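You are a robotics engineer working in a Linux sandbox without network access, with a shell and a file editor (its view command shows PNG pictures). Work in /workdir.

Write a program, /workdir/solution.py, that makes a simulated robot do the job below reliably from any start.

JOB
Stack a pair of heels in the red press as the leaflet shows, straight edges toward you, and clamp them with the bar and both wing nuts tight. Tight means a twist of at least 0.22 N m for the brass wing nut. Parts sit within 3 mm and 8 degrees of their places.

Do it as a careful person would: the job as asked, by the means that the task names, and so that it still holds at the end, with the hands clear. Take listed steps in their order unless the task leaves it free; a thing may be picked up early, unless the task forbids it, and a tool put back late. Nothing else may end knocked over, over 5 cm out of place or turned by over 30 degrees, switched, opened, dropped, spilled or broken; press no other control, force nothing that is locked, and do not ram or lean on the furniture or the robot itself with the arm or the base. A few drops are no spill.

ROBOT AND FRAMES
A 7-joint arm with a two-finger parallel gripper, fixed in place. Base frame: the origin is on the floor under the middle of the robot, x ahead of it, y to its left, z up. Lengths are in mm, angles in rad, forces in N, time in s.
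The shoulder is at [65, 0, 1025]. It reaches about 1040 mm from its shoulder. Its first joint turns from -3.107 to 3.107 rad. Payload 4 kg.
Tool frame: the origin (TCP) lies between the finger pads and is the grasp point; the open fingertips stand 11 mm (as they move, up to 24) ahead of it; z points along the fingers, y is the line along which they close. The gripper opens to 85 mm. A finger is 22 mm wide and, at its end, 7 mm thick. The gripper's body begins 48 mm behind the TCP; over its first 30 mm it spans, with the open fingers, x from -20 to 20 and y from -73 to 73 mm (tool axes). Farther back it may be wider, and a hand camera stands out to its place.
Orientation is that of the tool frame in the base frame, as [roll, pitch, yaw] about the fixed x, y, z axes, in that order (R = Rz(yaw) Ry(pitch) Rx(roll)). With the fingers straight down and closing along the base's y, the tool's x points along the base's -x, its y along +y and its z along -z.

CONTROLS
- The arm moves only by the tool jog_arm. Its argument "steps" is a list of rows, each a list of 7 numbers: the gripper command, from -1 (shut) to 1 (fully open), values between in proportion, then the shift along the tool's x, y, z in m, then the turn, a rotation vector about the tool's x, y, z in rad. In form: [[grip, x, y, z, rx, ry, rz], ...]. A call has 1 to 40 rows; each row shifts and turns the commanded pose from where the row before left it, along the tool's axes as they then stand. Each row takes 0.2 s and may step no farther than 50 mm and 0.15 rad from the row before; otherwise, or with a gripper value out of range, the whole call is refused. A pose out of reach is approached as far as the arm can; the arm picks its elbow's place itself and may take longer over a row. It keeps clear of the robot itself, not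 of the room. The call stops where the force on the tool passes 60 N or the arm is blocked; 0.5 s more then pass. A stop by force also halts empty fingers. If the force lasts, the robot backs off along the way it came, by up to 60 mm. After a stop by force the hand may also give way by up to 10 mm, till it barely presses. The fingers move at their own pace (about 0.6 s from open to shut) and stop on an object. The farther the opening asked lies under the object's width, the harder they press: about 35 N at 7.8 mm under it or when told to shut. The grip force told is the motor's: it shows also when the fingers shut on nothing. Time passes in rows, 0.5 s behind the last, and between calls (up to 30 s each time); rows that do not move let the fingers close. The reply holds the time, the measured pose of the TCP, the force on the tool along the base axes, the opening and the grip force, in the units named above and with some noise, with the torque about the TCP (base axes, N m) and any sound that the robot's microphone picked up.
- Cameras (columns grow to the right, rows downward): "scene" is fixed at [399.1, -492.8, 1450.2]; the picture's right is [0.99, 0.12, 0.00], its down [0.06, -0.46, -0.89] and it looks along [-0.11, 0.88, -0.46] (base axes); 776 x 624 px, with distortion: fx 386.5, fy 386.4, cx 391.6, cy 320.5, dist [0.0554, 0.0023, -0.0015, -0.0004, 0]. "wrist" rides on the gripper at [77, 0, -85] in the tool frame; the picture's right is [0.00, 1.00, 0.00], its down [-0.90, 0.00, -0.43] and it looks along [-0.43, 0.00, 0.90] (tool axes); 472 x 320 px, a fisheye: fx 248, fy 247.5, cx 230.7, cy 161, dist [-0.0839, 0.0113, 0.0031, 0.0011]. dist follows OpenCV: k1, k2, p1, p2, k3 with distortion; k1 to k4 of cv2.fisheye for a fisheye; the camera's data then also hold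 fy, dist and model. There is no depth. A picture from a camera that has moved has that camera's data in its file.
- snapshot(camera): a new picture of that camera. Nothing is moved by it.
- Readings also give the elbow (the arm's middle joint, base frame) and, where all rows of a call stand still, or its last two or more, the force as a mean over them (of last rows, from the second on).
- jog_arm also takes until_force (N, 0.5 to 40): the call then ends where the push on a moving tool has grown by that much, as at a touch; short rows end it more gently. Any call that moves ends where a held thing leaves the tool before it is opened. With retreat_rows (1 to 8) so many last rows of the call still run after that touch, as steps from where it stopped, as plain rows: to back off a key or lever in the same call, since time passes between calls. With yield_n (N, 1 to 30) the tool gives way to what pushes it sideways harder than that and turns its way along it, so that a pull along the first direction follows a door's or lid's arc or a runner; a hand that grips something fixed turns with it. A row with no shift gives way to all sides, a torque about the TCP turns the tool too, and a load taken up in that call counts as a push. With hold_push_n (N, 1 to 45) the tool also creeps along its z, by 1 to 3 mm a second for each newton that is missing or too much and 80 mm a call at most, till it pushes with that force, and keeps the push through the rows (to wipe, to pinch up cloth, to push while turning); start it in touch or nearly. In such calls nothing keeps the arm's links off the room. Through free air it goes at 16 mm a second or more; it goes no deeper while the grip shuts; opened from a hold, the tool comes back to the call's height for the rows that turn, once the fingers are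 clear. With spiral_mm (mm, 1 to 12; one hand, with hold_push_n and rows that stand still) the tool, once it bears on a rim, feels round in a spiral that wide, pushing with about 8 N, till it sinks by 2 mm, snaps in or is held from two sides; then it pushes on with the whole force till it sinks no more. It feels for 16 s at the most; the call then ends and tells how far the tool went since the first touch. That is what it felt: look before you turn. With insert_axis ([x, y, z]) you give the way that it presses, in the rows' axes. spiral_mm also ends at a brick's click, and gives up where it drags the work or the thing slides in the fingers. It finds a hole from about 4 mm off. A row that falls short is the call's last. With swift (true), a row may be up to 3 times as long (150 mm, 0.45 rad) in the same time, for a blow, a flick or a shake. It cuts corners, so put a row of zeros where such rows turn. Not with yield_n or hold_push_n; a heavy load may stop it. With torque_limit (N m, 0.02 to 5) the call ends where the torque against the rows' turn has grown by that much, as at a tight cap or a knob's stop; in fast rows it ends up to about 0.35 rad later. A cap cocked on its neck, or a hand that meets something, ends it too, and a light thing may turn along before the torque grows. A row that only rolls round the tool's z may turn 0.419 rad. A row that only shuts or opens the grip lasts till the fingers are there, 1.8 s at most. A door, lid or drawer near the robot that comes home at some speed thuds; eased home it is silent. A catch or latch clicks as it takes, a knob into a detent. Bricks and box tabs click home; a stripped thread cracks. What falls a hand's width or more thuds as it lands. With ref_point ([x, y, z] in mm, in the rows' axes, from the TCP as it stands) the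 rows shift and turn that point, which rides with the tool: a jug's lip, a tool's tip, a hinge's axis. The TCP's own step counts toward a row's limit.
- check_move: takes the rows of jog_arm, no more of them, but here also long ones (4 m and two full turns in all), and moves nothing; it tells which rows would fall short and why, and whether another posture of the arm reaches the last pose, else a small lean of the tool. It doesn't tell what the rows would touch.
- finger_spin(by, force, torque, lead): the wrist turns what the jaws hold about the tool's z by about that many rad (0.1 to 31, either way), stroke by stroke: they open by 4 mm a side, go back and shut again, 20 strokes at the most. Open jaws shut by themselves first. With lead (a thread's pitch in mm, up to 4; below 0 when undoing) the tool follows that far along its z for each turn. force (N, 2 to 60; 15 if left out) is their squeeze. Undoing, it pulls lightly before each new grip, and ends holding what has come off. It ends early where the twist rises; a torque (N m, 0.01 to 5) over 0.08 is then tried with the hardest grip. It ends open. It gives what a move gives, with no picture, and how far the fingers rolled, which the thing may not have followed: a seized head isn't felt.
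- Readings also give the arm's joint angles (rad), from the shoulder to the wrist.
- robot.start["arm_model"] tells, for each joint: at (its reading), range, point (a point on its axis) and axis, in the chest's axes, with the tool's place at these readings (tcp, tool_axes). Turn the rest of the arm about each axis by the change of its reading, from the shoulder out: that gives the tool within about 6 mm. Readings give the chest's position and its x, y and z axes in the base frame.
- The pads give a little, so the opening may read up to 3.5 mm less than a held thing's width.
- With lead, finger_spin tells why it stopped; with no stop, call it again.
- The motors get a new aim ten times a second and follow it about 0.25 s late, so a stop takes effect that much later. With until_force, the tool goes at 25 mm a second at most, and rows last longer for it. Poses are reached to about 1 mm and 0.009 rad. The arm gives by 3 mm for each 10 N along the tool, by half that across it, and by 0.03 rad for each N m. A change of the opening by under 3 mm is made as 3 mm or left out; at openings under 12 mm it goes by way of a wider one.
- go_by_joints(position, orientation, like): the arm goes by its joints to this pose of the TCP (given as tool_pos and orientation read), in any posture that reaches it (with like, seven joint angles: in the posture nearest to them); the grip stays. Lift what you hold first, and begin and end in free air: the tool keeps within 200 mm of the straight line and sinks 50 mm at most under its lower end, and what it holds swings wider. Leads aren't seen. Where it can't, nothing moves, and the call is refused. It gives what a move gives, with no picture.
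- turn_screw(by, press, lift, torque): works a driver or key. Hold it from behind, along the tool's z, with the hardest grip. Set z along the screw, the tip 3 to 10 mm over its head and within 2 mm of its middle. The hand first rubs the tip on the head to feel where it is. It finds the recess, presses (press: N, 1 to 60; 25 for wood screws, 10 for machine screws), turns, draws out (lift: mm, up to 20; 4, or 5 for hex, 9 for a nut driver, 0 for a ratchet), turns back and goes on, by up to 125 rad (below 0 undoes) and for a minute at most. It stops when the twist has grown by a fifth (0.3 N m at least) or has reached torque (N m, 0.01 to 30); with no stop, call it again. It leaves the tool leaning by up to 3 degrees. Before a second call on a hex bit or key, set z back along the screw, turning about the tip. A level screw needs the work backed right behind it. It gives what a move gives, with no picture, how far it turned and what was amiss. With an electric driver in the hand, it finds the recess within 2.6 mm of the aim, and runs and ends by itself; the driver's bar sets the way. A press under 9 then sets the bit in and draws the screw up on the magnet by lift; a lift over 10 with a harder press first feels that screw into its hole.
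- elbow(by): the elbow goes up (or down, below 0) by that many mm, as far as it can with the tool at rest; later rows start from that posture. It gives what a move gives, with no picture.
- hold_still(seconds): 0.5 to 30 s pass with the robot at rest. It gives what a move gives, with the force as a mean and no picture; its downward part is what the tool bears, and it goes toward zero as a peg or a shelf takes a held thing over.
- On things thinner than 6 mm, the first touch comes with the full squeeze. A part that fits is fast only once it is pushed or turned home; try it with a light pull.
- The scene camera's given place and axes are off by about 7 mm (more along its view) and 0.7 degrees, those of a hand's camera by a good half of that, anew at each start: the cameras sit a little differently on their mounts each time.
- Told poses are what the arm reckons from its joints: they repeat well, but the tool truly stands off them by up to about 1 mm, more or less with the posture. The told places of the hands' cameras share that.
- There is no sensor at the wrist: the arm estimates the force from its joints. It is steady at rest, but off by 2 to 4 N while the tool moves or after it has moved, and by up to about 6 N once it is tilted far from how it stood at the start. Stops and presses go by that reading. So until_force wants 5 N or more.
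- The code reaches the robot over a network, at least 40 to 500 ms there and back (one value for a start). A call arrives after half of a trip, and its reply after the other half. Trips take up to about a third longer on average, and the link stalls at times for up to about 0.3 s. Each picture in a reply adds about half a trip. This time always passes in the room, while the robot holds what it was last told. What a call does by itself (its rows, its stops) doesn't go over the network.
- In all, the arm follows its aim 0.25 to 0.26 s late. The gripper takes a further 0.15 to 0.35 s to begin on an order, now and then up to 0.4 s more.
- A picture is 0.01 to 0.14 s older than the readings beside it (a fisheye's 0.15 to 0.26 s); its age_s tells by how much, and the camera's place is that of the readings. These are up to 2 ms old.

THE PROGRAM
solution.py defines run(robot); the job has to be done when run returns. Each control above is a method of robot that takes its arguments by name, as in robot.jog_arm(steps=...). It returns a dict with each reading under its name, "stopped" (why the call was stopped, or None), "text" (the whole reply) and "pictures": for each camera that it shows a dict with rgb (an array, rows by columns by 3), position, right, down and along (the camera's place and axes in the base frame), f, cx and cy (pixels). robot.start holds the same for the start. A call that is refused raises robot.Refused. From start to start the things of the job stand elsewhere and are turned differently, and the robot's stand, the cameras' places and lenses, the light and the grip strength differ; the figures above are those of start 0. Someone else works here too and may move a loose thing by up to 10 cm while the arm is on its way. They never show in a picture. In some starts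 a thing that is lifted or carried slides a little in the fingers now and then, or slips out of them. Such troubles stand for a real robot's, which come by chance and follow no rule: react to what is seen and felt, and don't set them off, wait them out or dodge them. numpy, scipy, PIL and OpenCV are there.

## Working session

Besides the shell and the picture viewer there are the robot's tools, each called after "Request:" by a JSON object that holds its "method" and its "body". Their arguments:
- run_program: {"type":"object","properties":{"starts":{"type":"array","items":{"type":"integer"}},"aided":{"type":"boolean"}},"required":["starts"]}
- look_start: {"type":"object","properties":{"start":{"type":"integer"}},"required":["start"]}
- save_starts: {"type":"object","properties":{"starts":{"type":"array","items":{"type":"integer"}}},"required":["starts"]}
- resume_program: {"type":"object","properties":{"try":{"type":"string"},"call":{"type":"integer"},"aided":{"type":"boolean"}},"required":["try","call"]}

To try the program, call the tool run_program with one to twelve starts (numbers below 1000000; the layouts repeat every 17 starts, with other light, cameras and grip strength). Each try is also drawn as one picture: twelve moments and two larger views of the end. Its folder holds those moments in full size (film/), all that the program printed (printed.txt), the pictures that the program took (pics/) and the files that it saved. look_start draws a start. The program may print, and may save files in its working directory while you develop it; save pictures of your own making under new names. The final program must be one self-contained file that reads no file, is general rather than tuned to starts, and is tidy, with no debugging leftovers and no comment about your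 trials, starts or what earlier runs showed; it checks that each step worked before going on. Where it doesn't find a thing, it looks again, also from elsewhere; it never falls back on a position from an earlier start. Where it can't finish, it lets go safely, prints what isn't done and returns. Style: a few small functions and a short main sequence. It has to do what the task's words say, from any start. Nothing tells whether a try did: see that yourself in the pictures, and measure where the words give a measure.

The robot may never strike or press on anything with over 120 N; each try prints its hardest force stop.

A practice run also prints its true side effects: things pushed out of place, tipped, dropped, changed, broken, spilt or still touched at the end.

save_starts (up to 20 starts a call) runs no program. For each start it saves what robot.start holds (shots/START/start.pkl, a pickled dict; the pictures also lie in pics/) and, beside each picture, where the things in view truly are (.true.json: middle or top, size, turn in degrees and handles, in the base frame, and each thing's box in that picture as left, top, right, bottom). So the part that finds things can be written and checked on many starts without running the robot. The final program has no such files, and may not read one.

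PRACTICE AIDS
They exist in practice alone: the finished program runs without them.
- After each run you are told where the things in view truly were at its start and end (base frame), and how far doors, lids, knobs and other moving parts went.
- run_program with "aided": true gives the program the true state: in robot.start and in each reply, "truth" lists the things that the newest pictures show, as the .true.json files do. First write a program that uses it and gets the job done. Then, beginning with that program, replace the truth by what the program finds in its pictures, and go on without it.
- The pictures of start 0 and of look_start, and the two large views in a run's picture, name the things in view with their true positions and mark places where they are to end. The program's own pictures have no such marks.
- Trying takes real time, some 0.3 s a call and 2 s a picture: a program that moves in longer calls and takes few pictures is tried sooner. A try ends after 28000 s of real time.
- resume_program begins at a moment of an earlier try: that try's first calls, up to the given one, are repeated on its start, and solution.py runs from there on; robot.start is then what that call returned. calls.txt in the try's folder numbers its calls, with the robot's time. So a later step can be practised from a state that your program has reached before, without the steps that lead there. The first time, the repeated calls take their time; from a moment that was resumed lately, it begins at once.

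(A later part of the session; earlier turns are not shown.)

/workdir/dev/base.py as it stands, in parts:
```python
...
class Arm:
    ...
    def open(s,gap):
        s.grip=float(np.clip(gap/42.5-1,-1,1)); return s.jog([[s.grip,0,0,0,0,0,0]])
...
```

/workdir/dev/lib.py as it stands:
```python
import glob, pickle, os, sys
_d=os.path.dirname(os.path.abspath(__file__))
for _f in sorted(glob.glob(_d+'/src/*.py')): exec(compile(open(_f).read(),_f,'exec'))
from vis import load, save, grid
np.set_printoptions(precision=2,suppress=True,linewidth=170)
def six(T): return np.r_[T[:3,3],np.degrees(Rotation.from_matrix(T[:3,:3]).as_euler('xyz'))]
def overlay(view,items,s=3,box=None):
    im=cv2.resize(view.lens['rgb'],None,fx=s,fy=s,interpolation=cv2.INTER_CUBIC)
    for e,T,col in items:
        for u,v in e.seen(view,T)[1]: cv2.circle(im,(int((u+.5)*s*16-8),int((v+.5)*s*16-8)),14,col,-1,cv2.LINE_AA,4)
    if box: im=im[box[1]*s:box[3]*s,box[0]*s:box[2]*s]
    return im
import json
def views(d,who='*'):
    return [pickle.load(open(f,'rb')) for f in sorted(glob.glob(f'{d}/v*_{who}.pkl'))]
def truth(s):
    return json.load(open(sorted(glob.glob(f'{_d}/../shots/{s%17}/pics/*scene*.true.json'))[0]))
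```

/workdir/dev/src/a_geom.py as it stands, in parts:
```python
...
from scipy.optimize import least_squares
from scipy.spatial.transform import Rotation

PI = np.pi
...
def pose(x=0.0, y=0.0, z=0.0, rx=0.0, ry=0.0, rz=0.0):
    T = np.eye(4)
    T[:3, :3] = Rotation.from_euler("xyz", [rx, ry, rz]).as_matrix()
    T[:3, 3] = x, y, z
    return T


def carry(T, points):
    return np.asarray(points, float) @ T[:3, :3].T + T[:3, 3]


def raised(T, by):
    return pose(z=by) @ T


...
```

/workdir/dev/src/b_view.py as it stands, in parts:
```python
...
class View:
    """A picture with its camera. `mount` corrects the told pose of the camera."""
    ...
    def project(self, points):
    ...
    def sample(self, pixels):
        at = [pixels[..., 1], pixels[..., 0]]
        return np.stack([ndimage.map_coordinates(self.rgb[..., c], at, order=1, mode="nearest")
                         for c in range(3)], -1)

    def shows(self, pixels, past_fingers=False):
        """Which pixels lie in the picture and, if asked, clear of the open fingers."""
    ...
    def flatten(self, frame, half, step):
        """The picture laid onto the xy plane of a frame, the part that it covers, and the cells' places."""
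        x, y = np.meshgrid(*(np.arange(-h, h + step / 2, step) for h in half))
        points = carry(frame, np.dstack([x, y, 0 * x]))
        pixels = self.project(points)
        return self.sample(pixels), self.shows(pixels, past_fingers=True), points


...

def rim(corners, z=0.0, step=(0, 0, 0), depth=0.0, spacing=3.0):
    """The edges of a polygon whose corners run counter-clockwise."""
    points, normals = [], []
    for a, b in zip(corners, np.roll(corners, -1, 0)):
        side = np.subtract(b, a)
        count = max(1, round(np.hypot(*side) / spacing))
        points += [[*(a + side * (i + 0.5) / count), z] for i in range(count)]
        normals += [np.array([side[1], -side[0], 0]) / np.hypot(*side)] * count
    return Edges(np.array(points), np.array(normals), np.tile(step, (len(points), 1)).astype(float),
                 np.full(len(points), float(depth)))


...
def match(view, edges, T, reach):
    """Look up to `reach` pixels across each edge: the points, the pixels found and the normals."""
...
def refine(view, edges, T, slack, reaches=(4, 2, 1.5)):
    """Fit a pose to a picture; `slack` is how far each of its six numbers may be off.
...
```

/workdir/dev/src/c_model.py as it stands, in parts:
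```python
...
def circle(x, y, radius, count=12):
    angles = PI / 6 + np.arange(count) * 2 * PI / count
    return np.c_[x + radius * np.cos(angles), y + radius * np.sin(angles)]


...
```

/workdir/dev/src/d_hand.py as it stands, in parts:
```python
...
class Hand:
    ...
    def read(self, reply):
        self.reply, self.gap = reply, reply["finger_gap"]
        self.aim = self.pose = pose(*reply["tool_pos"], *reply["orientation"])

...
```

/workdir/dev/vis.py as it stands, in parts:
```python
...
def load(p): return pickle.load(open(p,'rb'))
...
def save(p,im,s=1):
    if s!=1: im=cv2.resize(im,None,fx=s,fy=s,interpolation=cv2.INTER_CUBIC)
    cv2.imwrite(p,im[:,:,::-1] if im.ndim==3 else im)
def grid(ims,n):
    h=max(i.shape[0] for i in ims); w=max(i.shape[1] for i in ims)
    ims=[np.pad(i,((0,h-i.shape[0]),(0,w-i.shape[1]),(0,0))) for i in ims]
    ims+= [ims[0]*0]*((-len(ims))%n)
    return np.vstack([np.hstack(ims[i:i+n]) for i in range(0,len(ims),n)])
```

View /tmp/a.png

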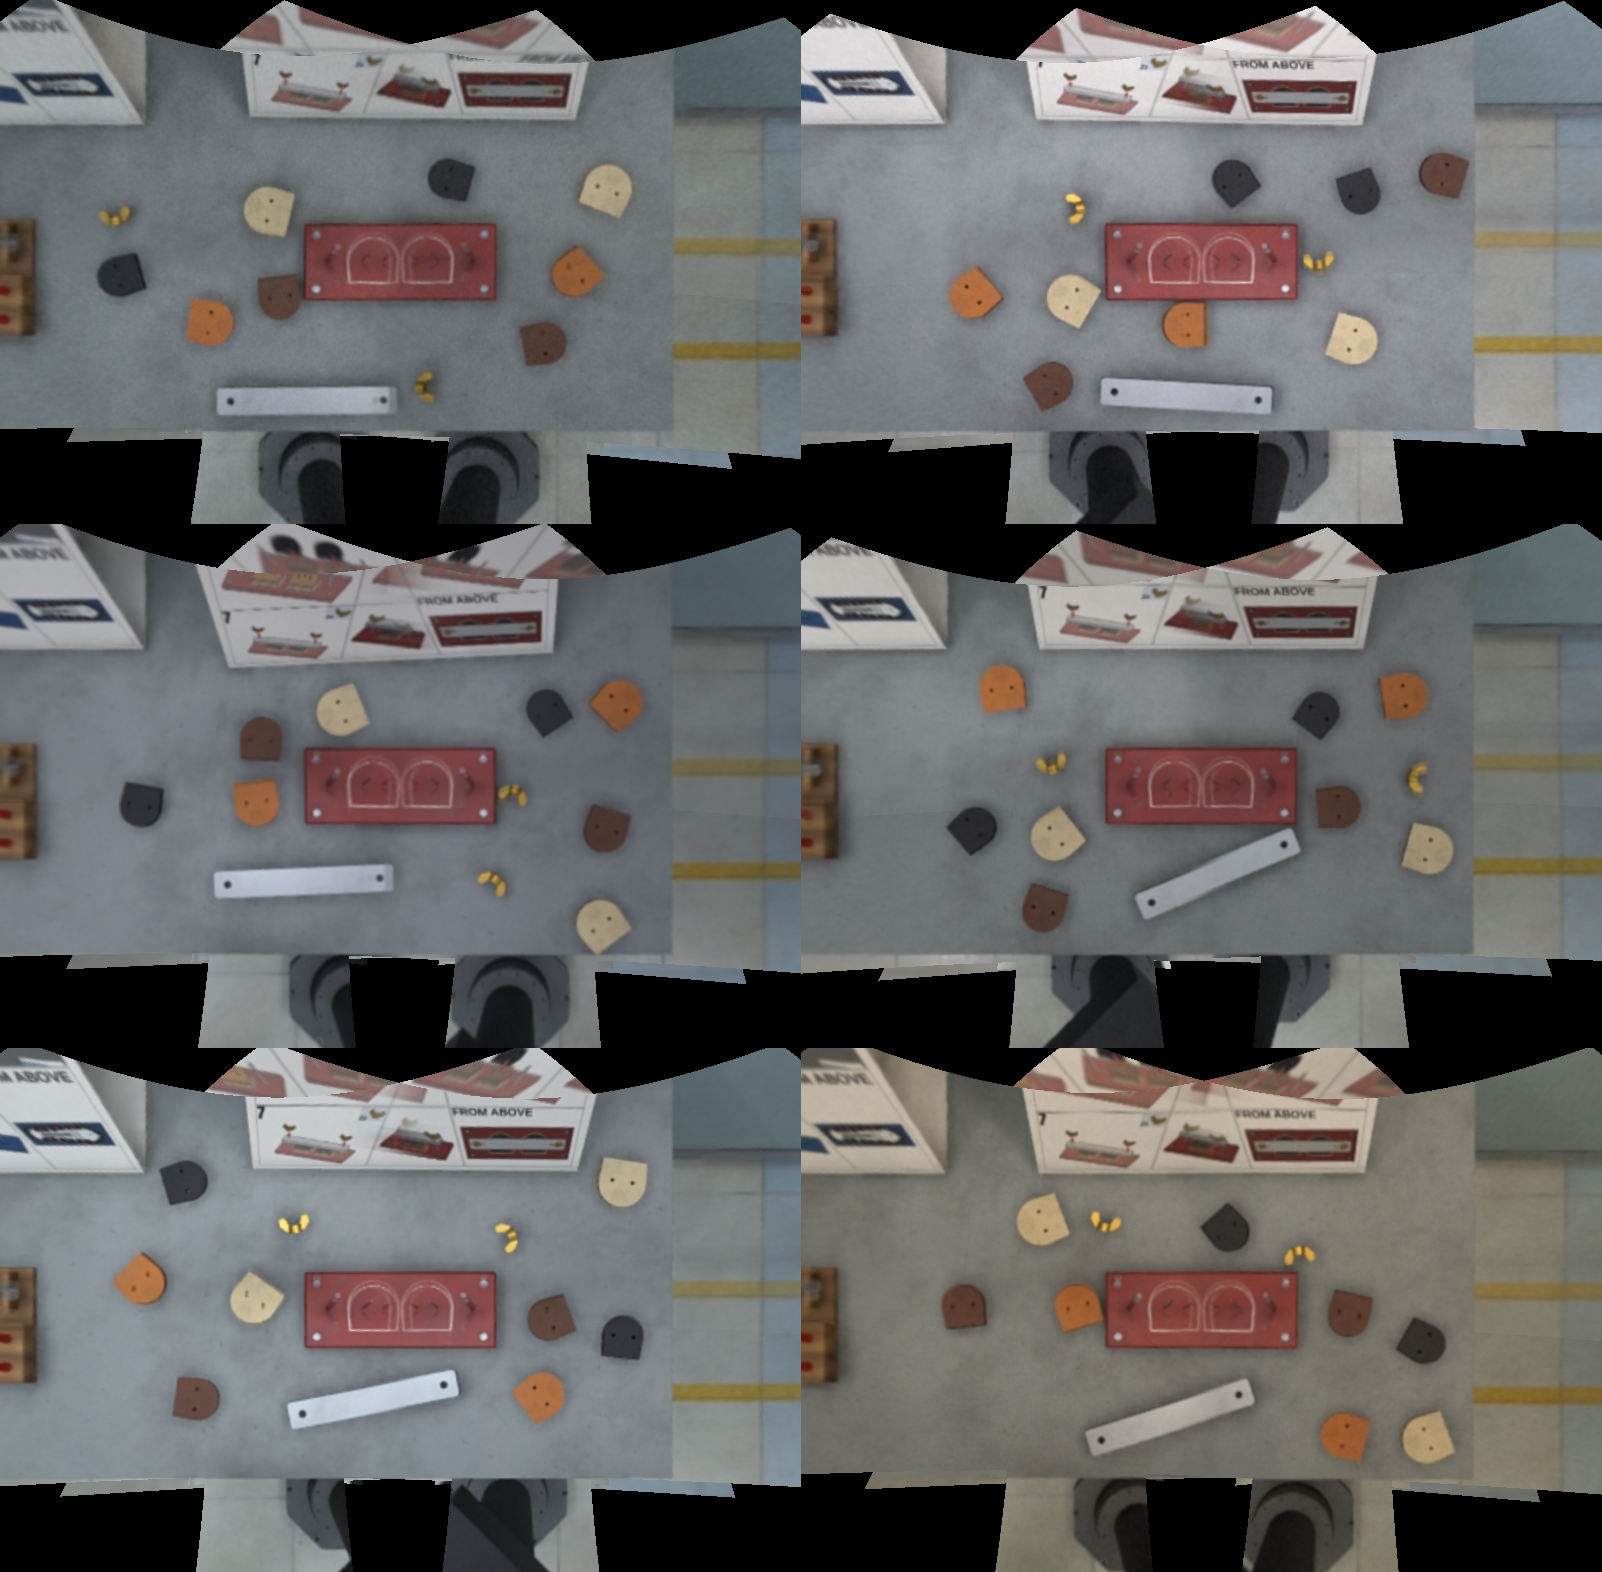

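```bash
cd /workdir/dev && cat > t5.py <<'EOF'
from lib import *
st={}
for s in (0,1,2,3,5,7,8,9,11,13,15,16):
    d=f'../runs/008_start{s}'; p,mount=load(d+'/cal.pkl')
    tr=truth(s)['things']
    for v in views(d,'run')+views(d,'calibrate'):
        V=View(v['pic'],v['offset'],mount)
        rgb,seen,pts=V.flatten(raised(p,-12),(320,170),4)
        g=np.median(rgb[seen],0)
        for t in tr+[dict(name='press',centre=carry(p,[70,35,0]),yaw=0,size=[0,0,0])]:
            if 'pin' in t['name']: continue
            c=np.array(t['centre'])+[0,0,t['size'][2]/2]
            T=pose(*c,rz=np.radians(t['yaw']))
            if 'nut' in t['name']:
                P=carry(T,[[x,y,-9] for x in range(-20,21,2) for y in range(-12,13,2)])
            else: P=carry(T,[[x,y,0] for x in (-5,0,5) for y in (-8,8)])
            px=V.project(P)
            if not V.shows(px,True).all(): continue
            l=np.log((V.sample(px)+4)/(g+4))
            f=np.c_[l.mean(1),l[:,0]-l[:,1],l[:,1]-l[:,2]]
            if 'nut' in t['name']: f=f[np.argsort(-f[:,2])[:50]]
            st.setdefault(t['name'],[]).append(np.median(f,0))
        l=np.log((rgb[seen]+4)/(g+4)); st.setdefault('g',[]).append(g)
for k,v in st.items():
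    v=np.array(v); print(k,len(v)); print('   ',np.percentile(v,[0,2,50,98,100],axis=0).T.round(2).tolist())
EOF
python3 t5.py
```

```text
orange heel lift 130
    [[-0.35, -0.31, -0.2, -0.1, -0.08], [0.34, 0.38, 0.45, 0.48, 0.5], [0.49, 0.5, 0.54, 0.6, 0.63]]
brown heel lift 133
    [[-0.69, -0.64, -0.55, -0.45, -0.44], [0.22, 0.26, 0.33, 0.36, 0.38], [0.13, 0.14, 0.17, 0.19, 0.21]]
black top piece 126
    [[-1.02, -0.96, -0.83, -0.71, -0.03], [-0.12, -0.08, -0.01, 0.04, 0.05], [-0.07, -0.06, -0.04, -0.01, 0.02]]
press bar 85
    [[0.05, 0.14, 0.3, 0.47, 0.53], [-0.15, -0.13, -0.04, -0.01, -0.0], [-0.05, -0.05, -0.04, -0.03, -0.01]]
brass wing nut 164
    [[-0.87, -0.69, -0.24, 0.16, 0.24], [0.08, 0.14, 0.21, 0.24, 0.26], [0.62, 0.62, 0.75, 0.86, 0.88]]
press 144
    [[-0.52, -0.45, -0.33, -0.2, -0.18], [0.5, 0.52, 0.64, 0.73, 0.73], [0.01, 0.01, 0.03, 0.04, 0.05]]
g 144
    [[92.63, 99.4, 124.13, 155.7, 163.66], [92.57, 97.73, 121.93, 160.16, 169.39], [93.29, 96.62, 123.57, 157.5, 166.79]]
cream heel lift 131
    [[0.2, 0.21, 0.3, 0.39, 0.42], [0.0, 0.03, 0.09, 0.12, 0.12], [0.21, 0.21, 0.22, 0.24, 0.24]]
```

```bash
cd /workdir/dev && cat > t6.py <<'EOF'
from lib import *
x=np.load('x14.npy'); M=np.eye(4); M[:3,3]=x[:3]; M[:3,:3]=Rotation.from_rotvec(x[3:6]).as_matrix()
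ims=[]
for i in range(9):
    V=View(load(f'../runs/004_start14/n{i}.pkl'),0,M)
    u,v=V.project([469,115,748]).astype(int); print(i,u,v,V.pose[:3,3]-[469,115,748])
    im=np.pad(V.lens['rgb'],((60,60),(60,60),(0,0)))[v+10:v+110,u+5:u+115]
    ims.append(cv2.resize(im,None,fx=4.5,fy=4.5,interpolation=cv2.INTER_CUBIC))
save('/tmp/a.png',grid(ims,3))
EOF
python3 t6.py
```

```text
0 235 163 [-60.23  -2.71 122.38]
1 233 166 [ -4.93  -1.59 149.53]
2 232 166 [-39.97  45.94 121.16]
3 235 169 [  7.47  62.05 119.35]
4 235 169 [ 47.05  42.07 119.44]
5 236 165 [ 40.97 -45.03 120.86]
6 233 165 [ 67.21  59.18 178.56]
7 232 164 [-89.25  -1.39 178.36]
8 232 166 [-125.67   -1.4    99.69]
```

View /tmp/a.png

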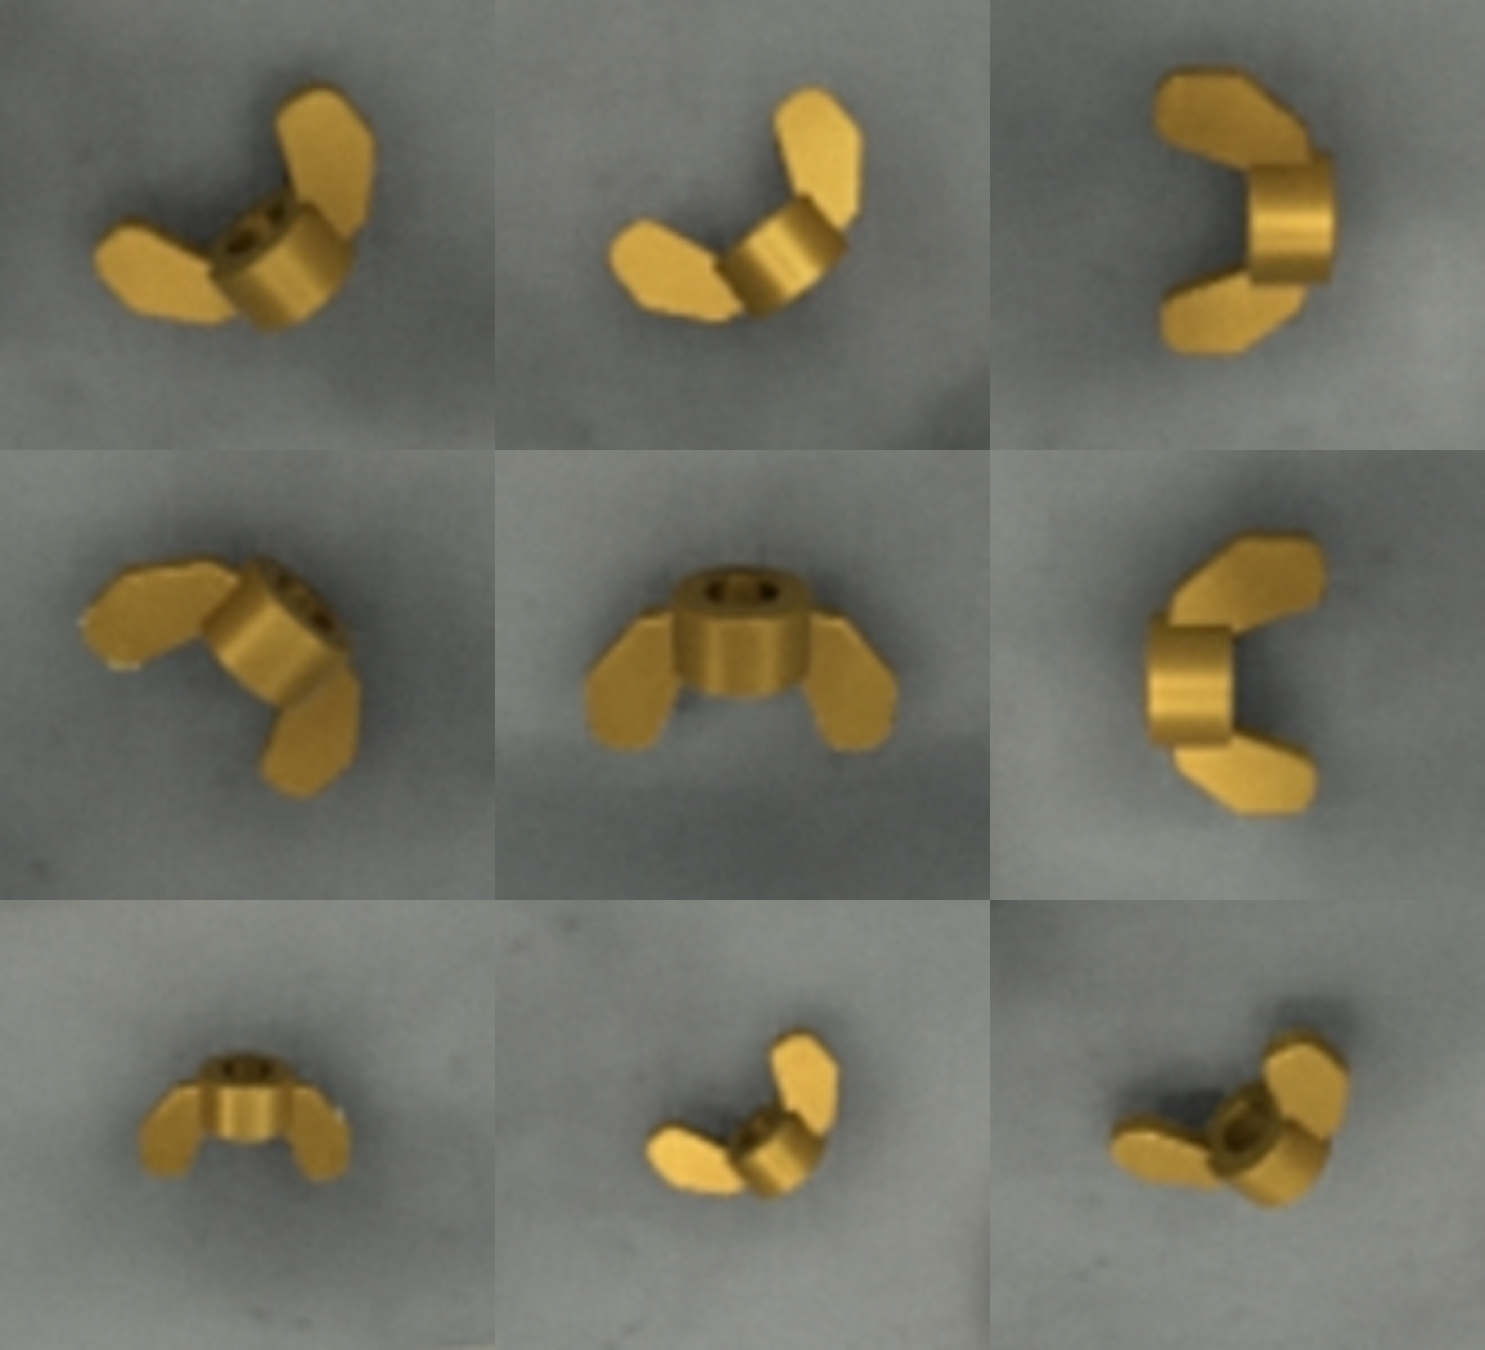

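```bash
cd /workdir/dev && python3 - <<'EOF'
s=open('src/b_view.py').read()
s=s.replace('''def rim(corners''','''class Solid:
    """A thing made of convex pieces, each given by its corners, and seen by its silhouette."""

    def __init__(self, pieces, step):
        self.pieces, self.points, self.step = pieces, np.vstack(pieces), np.array([step], float)

    def seen(self, view, T):
        corners = [view.project(carry(T, piece)) for piece in self.pieces]
        hulls, points, normals = [ConvexHull(c) for c in corners], [], []
        for piece, hull in zip(self.pieces, hulls):
            for (a, b), line in zip(piece[hull.simplices], hull.equations):
                count = int(np.linalg.norm(b - a) / 1.5) + 1
                points += [a + (b - a) * (i + 0.5) / count for i in range(count)]
                normals += [line[:2]] * count
        pixels = view.project(carry(T, points))
        outside = np.min([(pixels @ h.equations[:, :2].T + h.equations[:, 2]).max(1) for h in hulls], 0) > -0.1
        return np.array(points)[outside], pixels[outside], np.array(normals)[outside]


def rim(corners''')
open('src/b_view.py','w').write(s)
s=open('src/a_geom.py').read()
s=s.replace("from scipy.spatial.transform","from scipy.spatial import ConvexHull\nfrom scipy.spatial.transform")
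open('src/a_geom.py','w').write(s)
EOF
cat > t7.py <<'EOF'
from lib import *
x=np.load('x14.npy'); M=np.eye(4); M[:3,3]=x[:3]; M[:3,:3]=Rotation.from_rotvec(x[3:6]).as_matrix()
Vs=[View(load(f'../runs/004_start14/n{i}.pkl'),0,M) for i in range(9)]
def nut(p):
    r,h,t=p[:3]; w=np.r_[[7,p[4]],p[3:],].reshape(-1,2)
    hub=np.array([(*c,z) for c in circle(0,0,r,16) for z in (0,h)])
    return Solid([hub]+[np.array([(s*a,y,b) for a,b in w for y in (-t/2,t/2)]) for s in (-1,1)],(-.7,0,.7))
p=np.array([8.5,10,3.5, 10.5,3, 19,11.5, 19,18.5, 16.5,21, 12.5,21, 7,10.])
T=pose(469,115,748.5,rz=np.radians(-51))@pose(rx=PI/2)@pose(z=-10.5)
Ts=[refine(V,nut(p),T,[4,1,4,0.02,.1,.05],(6,3,2))[0] for V in Vs]
for it in range(4):
    F=[match(V,nut(p),T,2) for V,T in zip(Vs,Ts)]
    def res(q):
        n=nut(q[:len(p)]); out=[]
        for j,(V,T,f) in enumerate(zip(Vs,Ts,F)):
            T=T@pose(q[len(p)+2*j],0,q[len(p)+2*j+1])@pose(0,0,0,*q[-3:])
            hs=[ConvexHull(V.project(carry(T,pc))) for pc in n.pieces]
            out.append(np.min([(f[1]@h.equations[:,:2].T+h.equations[:,2]).max(1) for h in hs],0))
        return np.r_[np.concatenate(out),(q[:len(p)]-p)*.3]
    r=least_squares(res,np.r_[p,np.zeros(21)],loss='soft_l1',f_scale=.3,max_nfev=15); q=r.x
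    Ts=[T@pose(q[len(p)+2*j],0,q[len(p)+2*j+1])@pose(0,0,0,*q[-3:]) for j,T in enumerate(Ts)]
    p=q[:len(p)]; print(p,np.median(abs(r.fun)))
ims=[]
for V,T in zip(Vs,Ts):
    T2,sh=refine(V,nut(p),T,[4,1,4,0.02,.1,.1]); print(six(T2),sh)
    u,v=V.project([469,115,748]).astype(int)
    ims.append(overlay(V,[(nut(p),T2,(255,0,255))],4,(u-50,v-50,u+50,v+50)))
save('/tmp/a.png',grid(ims,3))
EOF
python3 t7.py
```

```text
[ 8.34  9.94  2.23 11.84  2.75 19.22 11.1  19.16 18.44 16.8  20.96 11.49 20.76  6.84 10.07] 0.19052386961884338
[ 8.33  9.94  2.34 11.87  2.82 19.19 11.05 19.14 18.42 16.77 20.97 11.52 20.65  6.82 10.07] 0.19650265014180945
[ 8.34  9.94  2.36 11.88  2.83 19.18 11.05 19.14 18.42 16.78 20.95 11.59 20.7   6.8  10.08] 0.19975688809608982
[ 8.34  9.94  2.36 11.88  2.83 19.18 11.04 19.14 18.41 16.79 20.95 11.58 20.71  6.8  10.07] 0.19802958884888966
[478.83 121.66 743.75  89.36  -0.72 -51.32] 0.9345794392523364
[476.92 122.59 745.44  91.76   6.3  -51.  ] 0.9532710280373832
[477.65 121.71 744.56  90.49  -0.21 -50.58] 0.9345794392523364
[476.58 122.26 744.89  88.51   0.97 -50.68] 0.981651376146789
[476.44 121.71 744.44  87.67  -0.26 -50.88] 0.9719626168224299
[476.29 123.91 744.34  89.54  -0.41 -50.91] 0.9607843137254902
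[475.52 121.39 742.42  88.6   -0.47 -51.28] 0.9719626168224299
[480.51 123.   741.1   89.88  -0.89 -51.03] 0.9357798165137615
[480.23 122.26 744.88  89.55  -1.05 -50.51] 0.81
```

View /tmp/a.png

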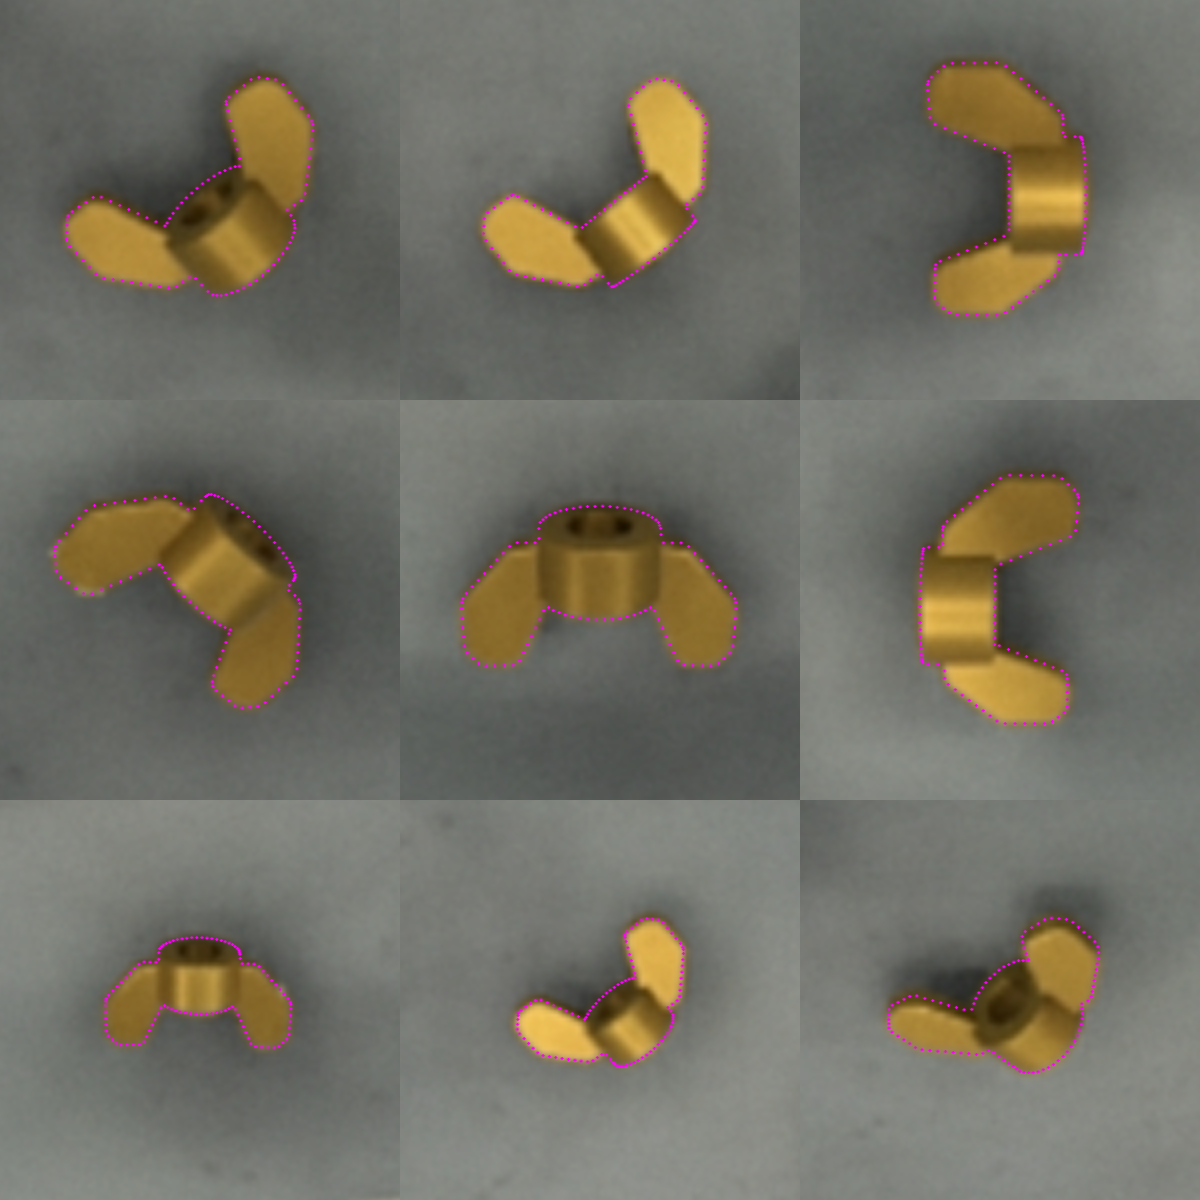

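```bash
cd /workdir/dev && python3 - <<'EOF'
import pickle,numpy as np
s=pickle.load(open('../shots/0/start.pkl','rb')); print(s['arm_model']); print(s.keys())
import json,glob
seen=set()
for f in glob.glob('../shots/*/pics/*.true.json'):
    for t in json.load(open(f))['things']:
        if t['name'] not in seen: seen.add(t['name']); print(t)
EOF
ls ../runs/008_start0/film | head -20
```

```text
{'at': [1.63118, 0.39619, -0.17157, 1.38754, 0.0672, 1.36363, 1.33867], 'range': [[-3.05433, 3.05433], [-2.19911, 2.19911], [-3.05433, 3.05433], [0.03491, 2.53073], [-3.05433, 3.05433], [-2.04204, 2.04204], [-3.05433, 3.05433]], 'point': [[60.0, 0.0, -128.4], [65.4, 0.3, 0.0], [66.8, 81.8, 194.1], [55.7, 161.4, 388.6], [2.5, 358.5, 346.1], [-21.6, 459.3, 324.3], [-21.8, 459.3, 156.8]], 'axis': [[0.0, 0.0, 1.0], [-0.9982, -0.0604, 0.0], [0.0233, -0.3853, -0.9225], [-0.974, -0.2167, 0.0659], [0.2257, -0.9522, 0.2059], [-0.973, -0.2306, 0.0001], [0.0001, 0.0002, 1.0]], 'slides': [False, False, False, False, False, False, False], 'tcp': [-21.8, 459.2, 14.8], 'tool_axes': [[-1.0, -0.0007, 0.0001], [-0.0007, 1.0, -0.0002], [-0.0001, -0.0002, -1.0]]}
dict_keys(['stopped', 'text', 't', 'tool_pos', 'orientation', 'wrist_force', 'torque', 'finger_gap', 'finger_force', 'joint angles', 'elbow', 'chest position', 'chest axes', 'pictures', 'arm_model'])
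{'name': 'cream heel lift', 'centre': [216.0, 422.0, 744.0], 'size': [60.0, 59.0, 8.0], 'yaw': 83.0, 'tilt': 0, 'foot_top_z': [740.0, 748.0], 'box': [217, 81, 255, 118]}
{'name': 'orange heel lift', 'centre': [668.0, 231.0, 744.0], 'size': [57.0, 57.0, 8.0], 'yaw': -127.0, 'tilt': 0, 'foot_top_z': [740.0, 748.0], 'box': [153, 264, 178, 282]}
{'name': 'brown heel lift', 'centre': [140.0, 366.0, 744.0], 'size': [54.0, 56.0, 8.0], 'yaw': 117.0, 'tilt': 0, 'foot_top_z': [740.0, 748.0], 'box': [182, 38, 223, 77]}
{'name': 'black top piece', 'centre': [574.0, 294.0, 744.0], 'size': [51.0, 54.0, 8.0], 'yaw': -82.0, 'tilt': 0, 'foot_top_z': [740.0, 748.0], 'box': [169, 244, 192, 262]}
{'name': 'press bar', 'centre': [333.0, 240.0, 746.0], 'size': [226.0, 34.0, 12.0], 'yaw': 157.0, 'tilt': 0, 'foot_top_z': [740.0, 752.0], 'box': [122, 105, 163, 209]}
{'name': 'brass wing nut', 'centre': [282.0, 492.0, 748.0], 'size': [38.0, 17.0, 21.0], 'yaw': 149.0, 'tilt': 90, 'foot_top_z': [740.0, 757.0], 'box': [271, 129, 288, 150]}
{'name': 'red lasting pin', 'centre': [-4.0, 630.0, 764.0], 'size': [12.0, 12.0, 32.0], 'yaw': -45.0, 'tilt': 0, 'foot_top_z': [748.0, 780.0], 'box': [352, -18, 369, -3]}
{'name': 'heel leaflet', 'centre': [791.0, 63.0, 873.0], 'size': [420.0, 193.0, 265.0], 'yaw': -92.0, 'tilt': 0, 'foot_top_z': [740.0, 1005.0], 'box': [251, 190, 472, 376]}
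00_0s.png
01_5s.png
02_5s.png
03_13s.png
04_19s.png
05_19s.png
06_27s.png
07_27s.png
08_32s.png
09_39s.png
10_39s.png
11_42s.png
```

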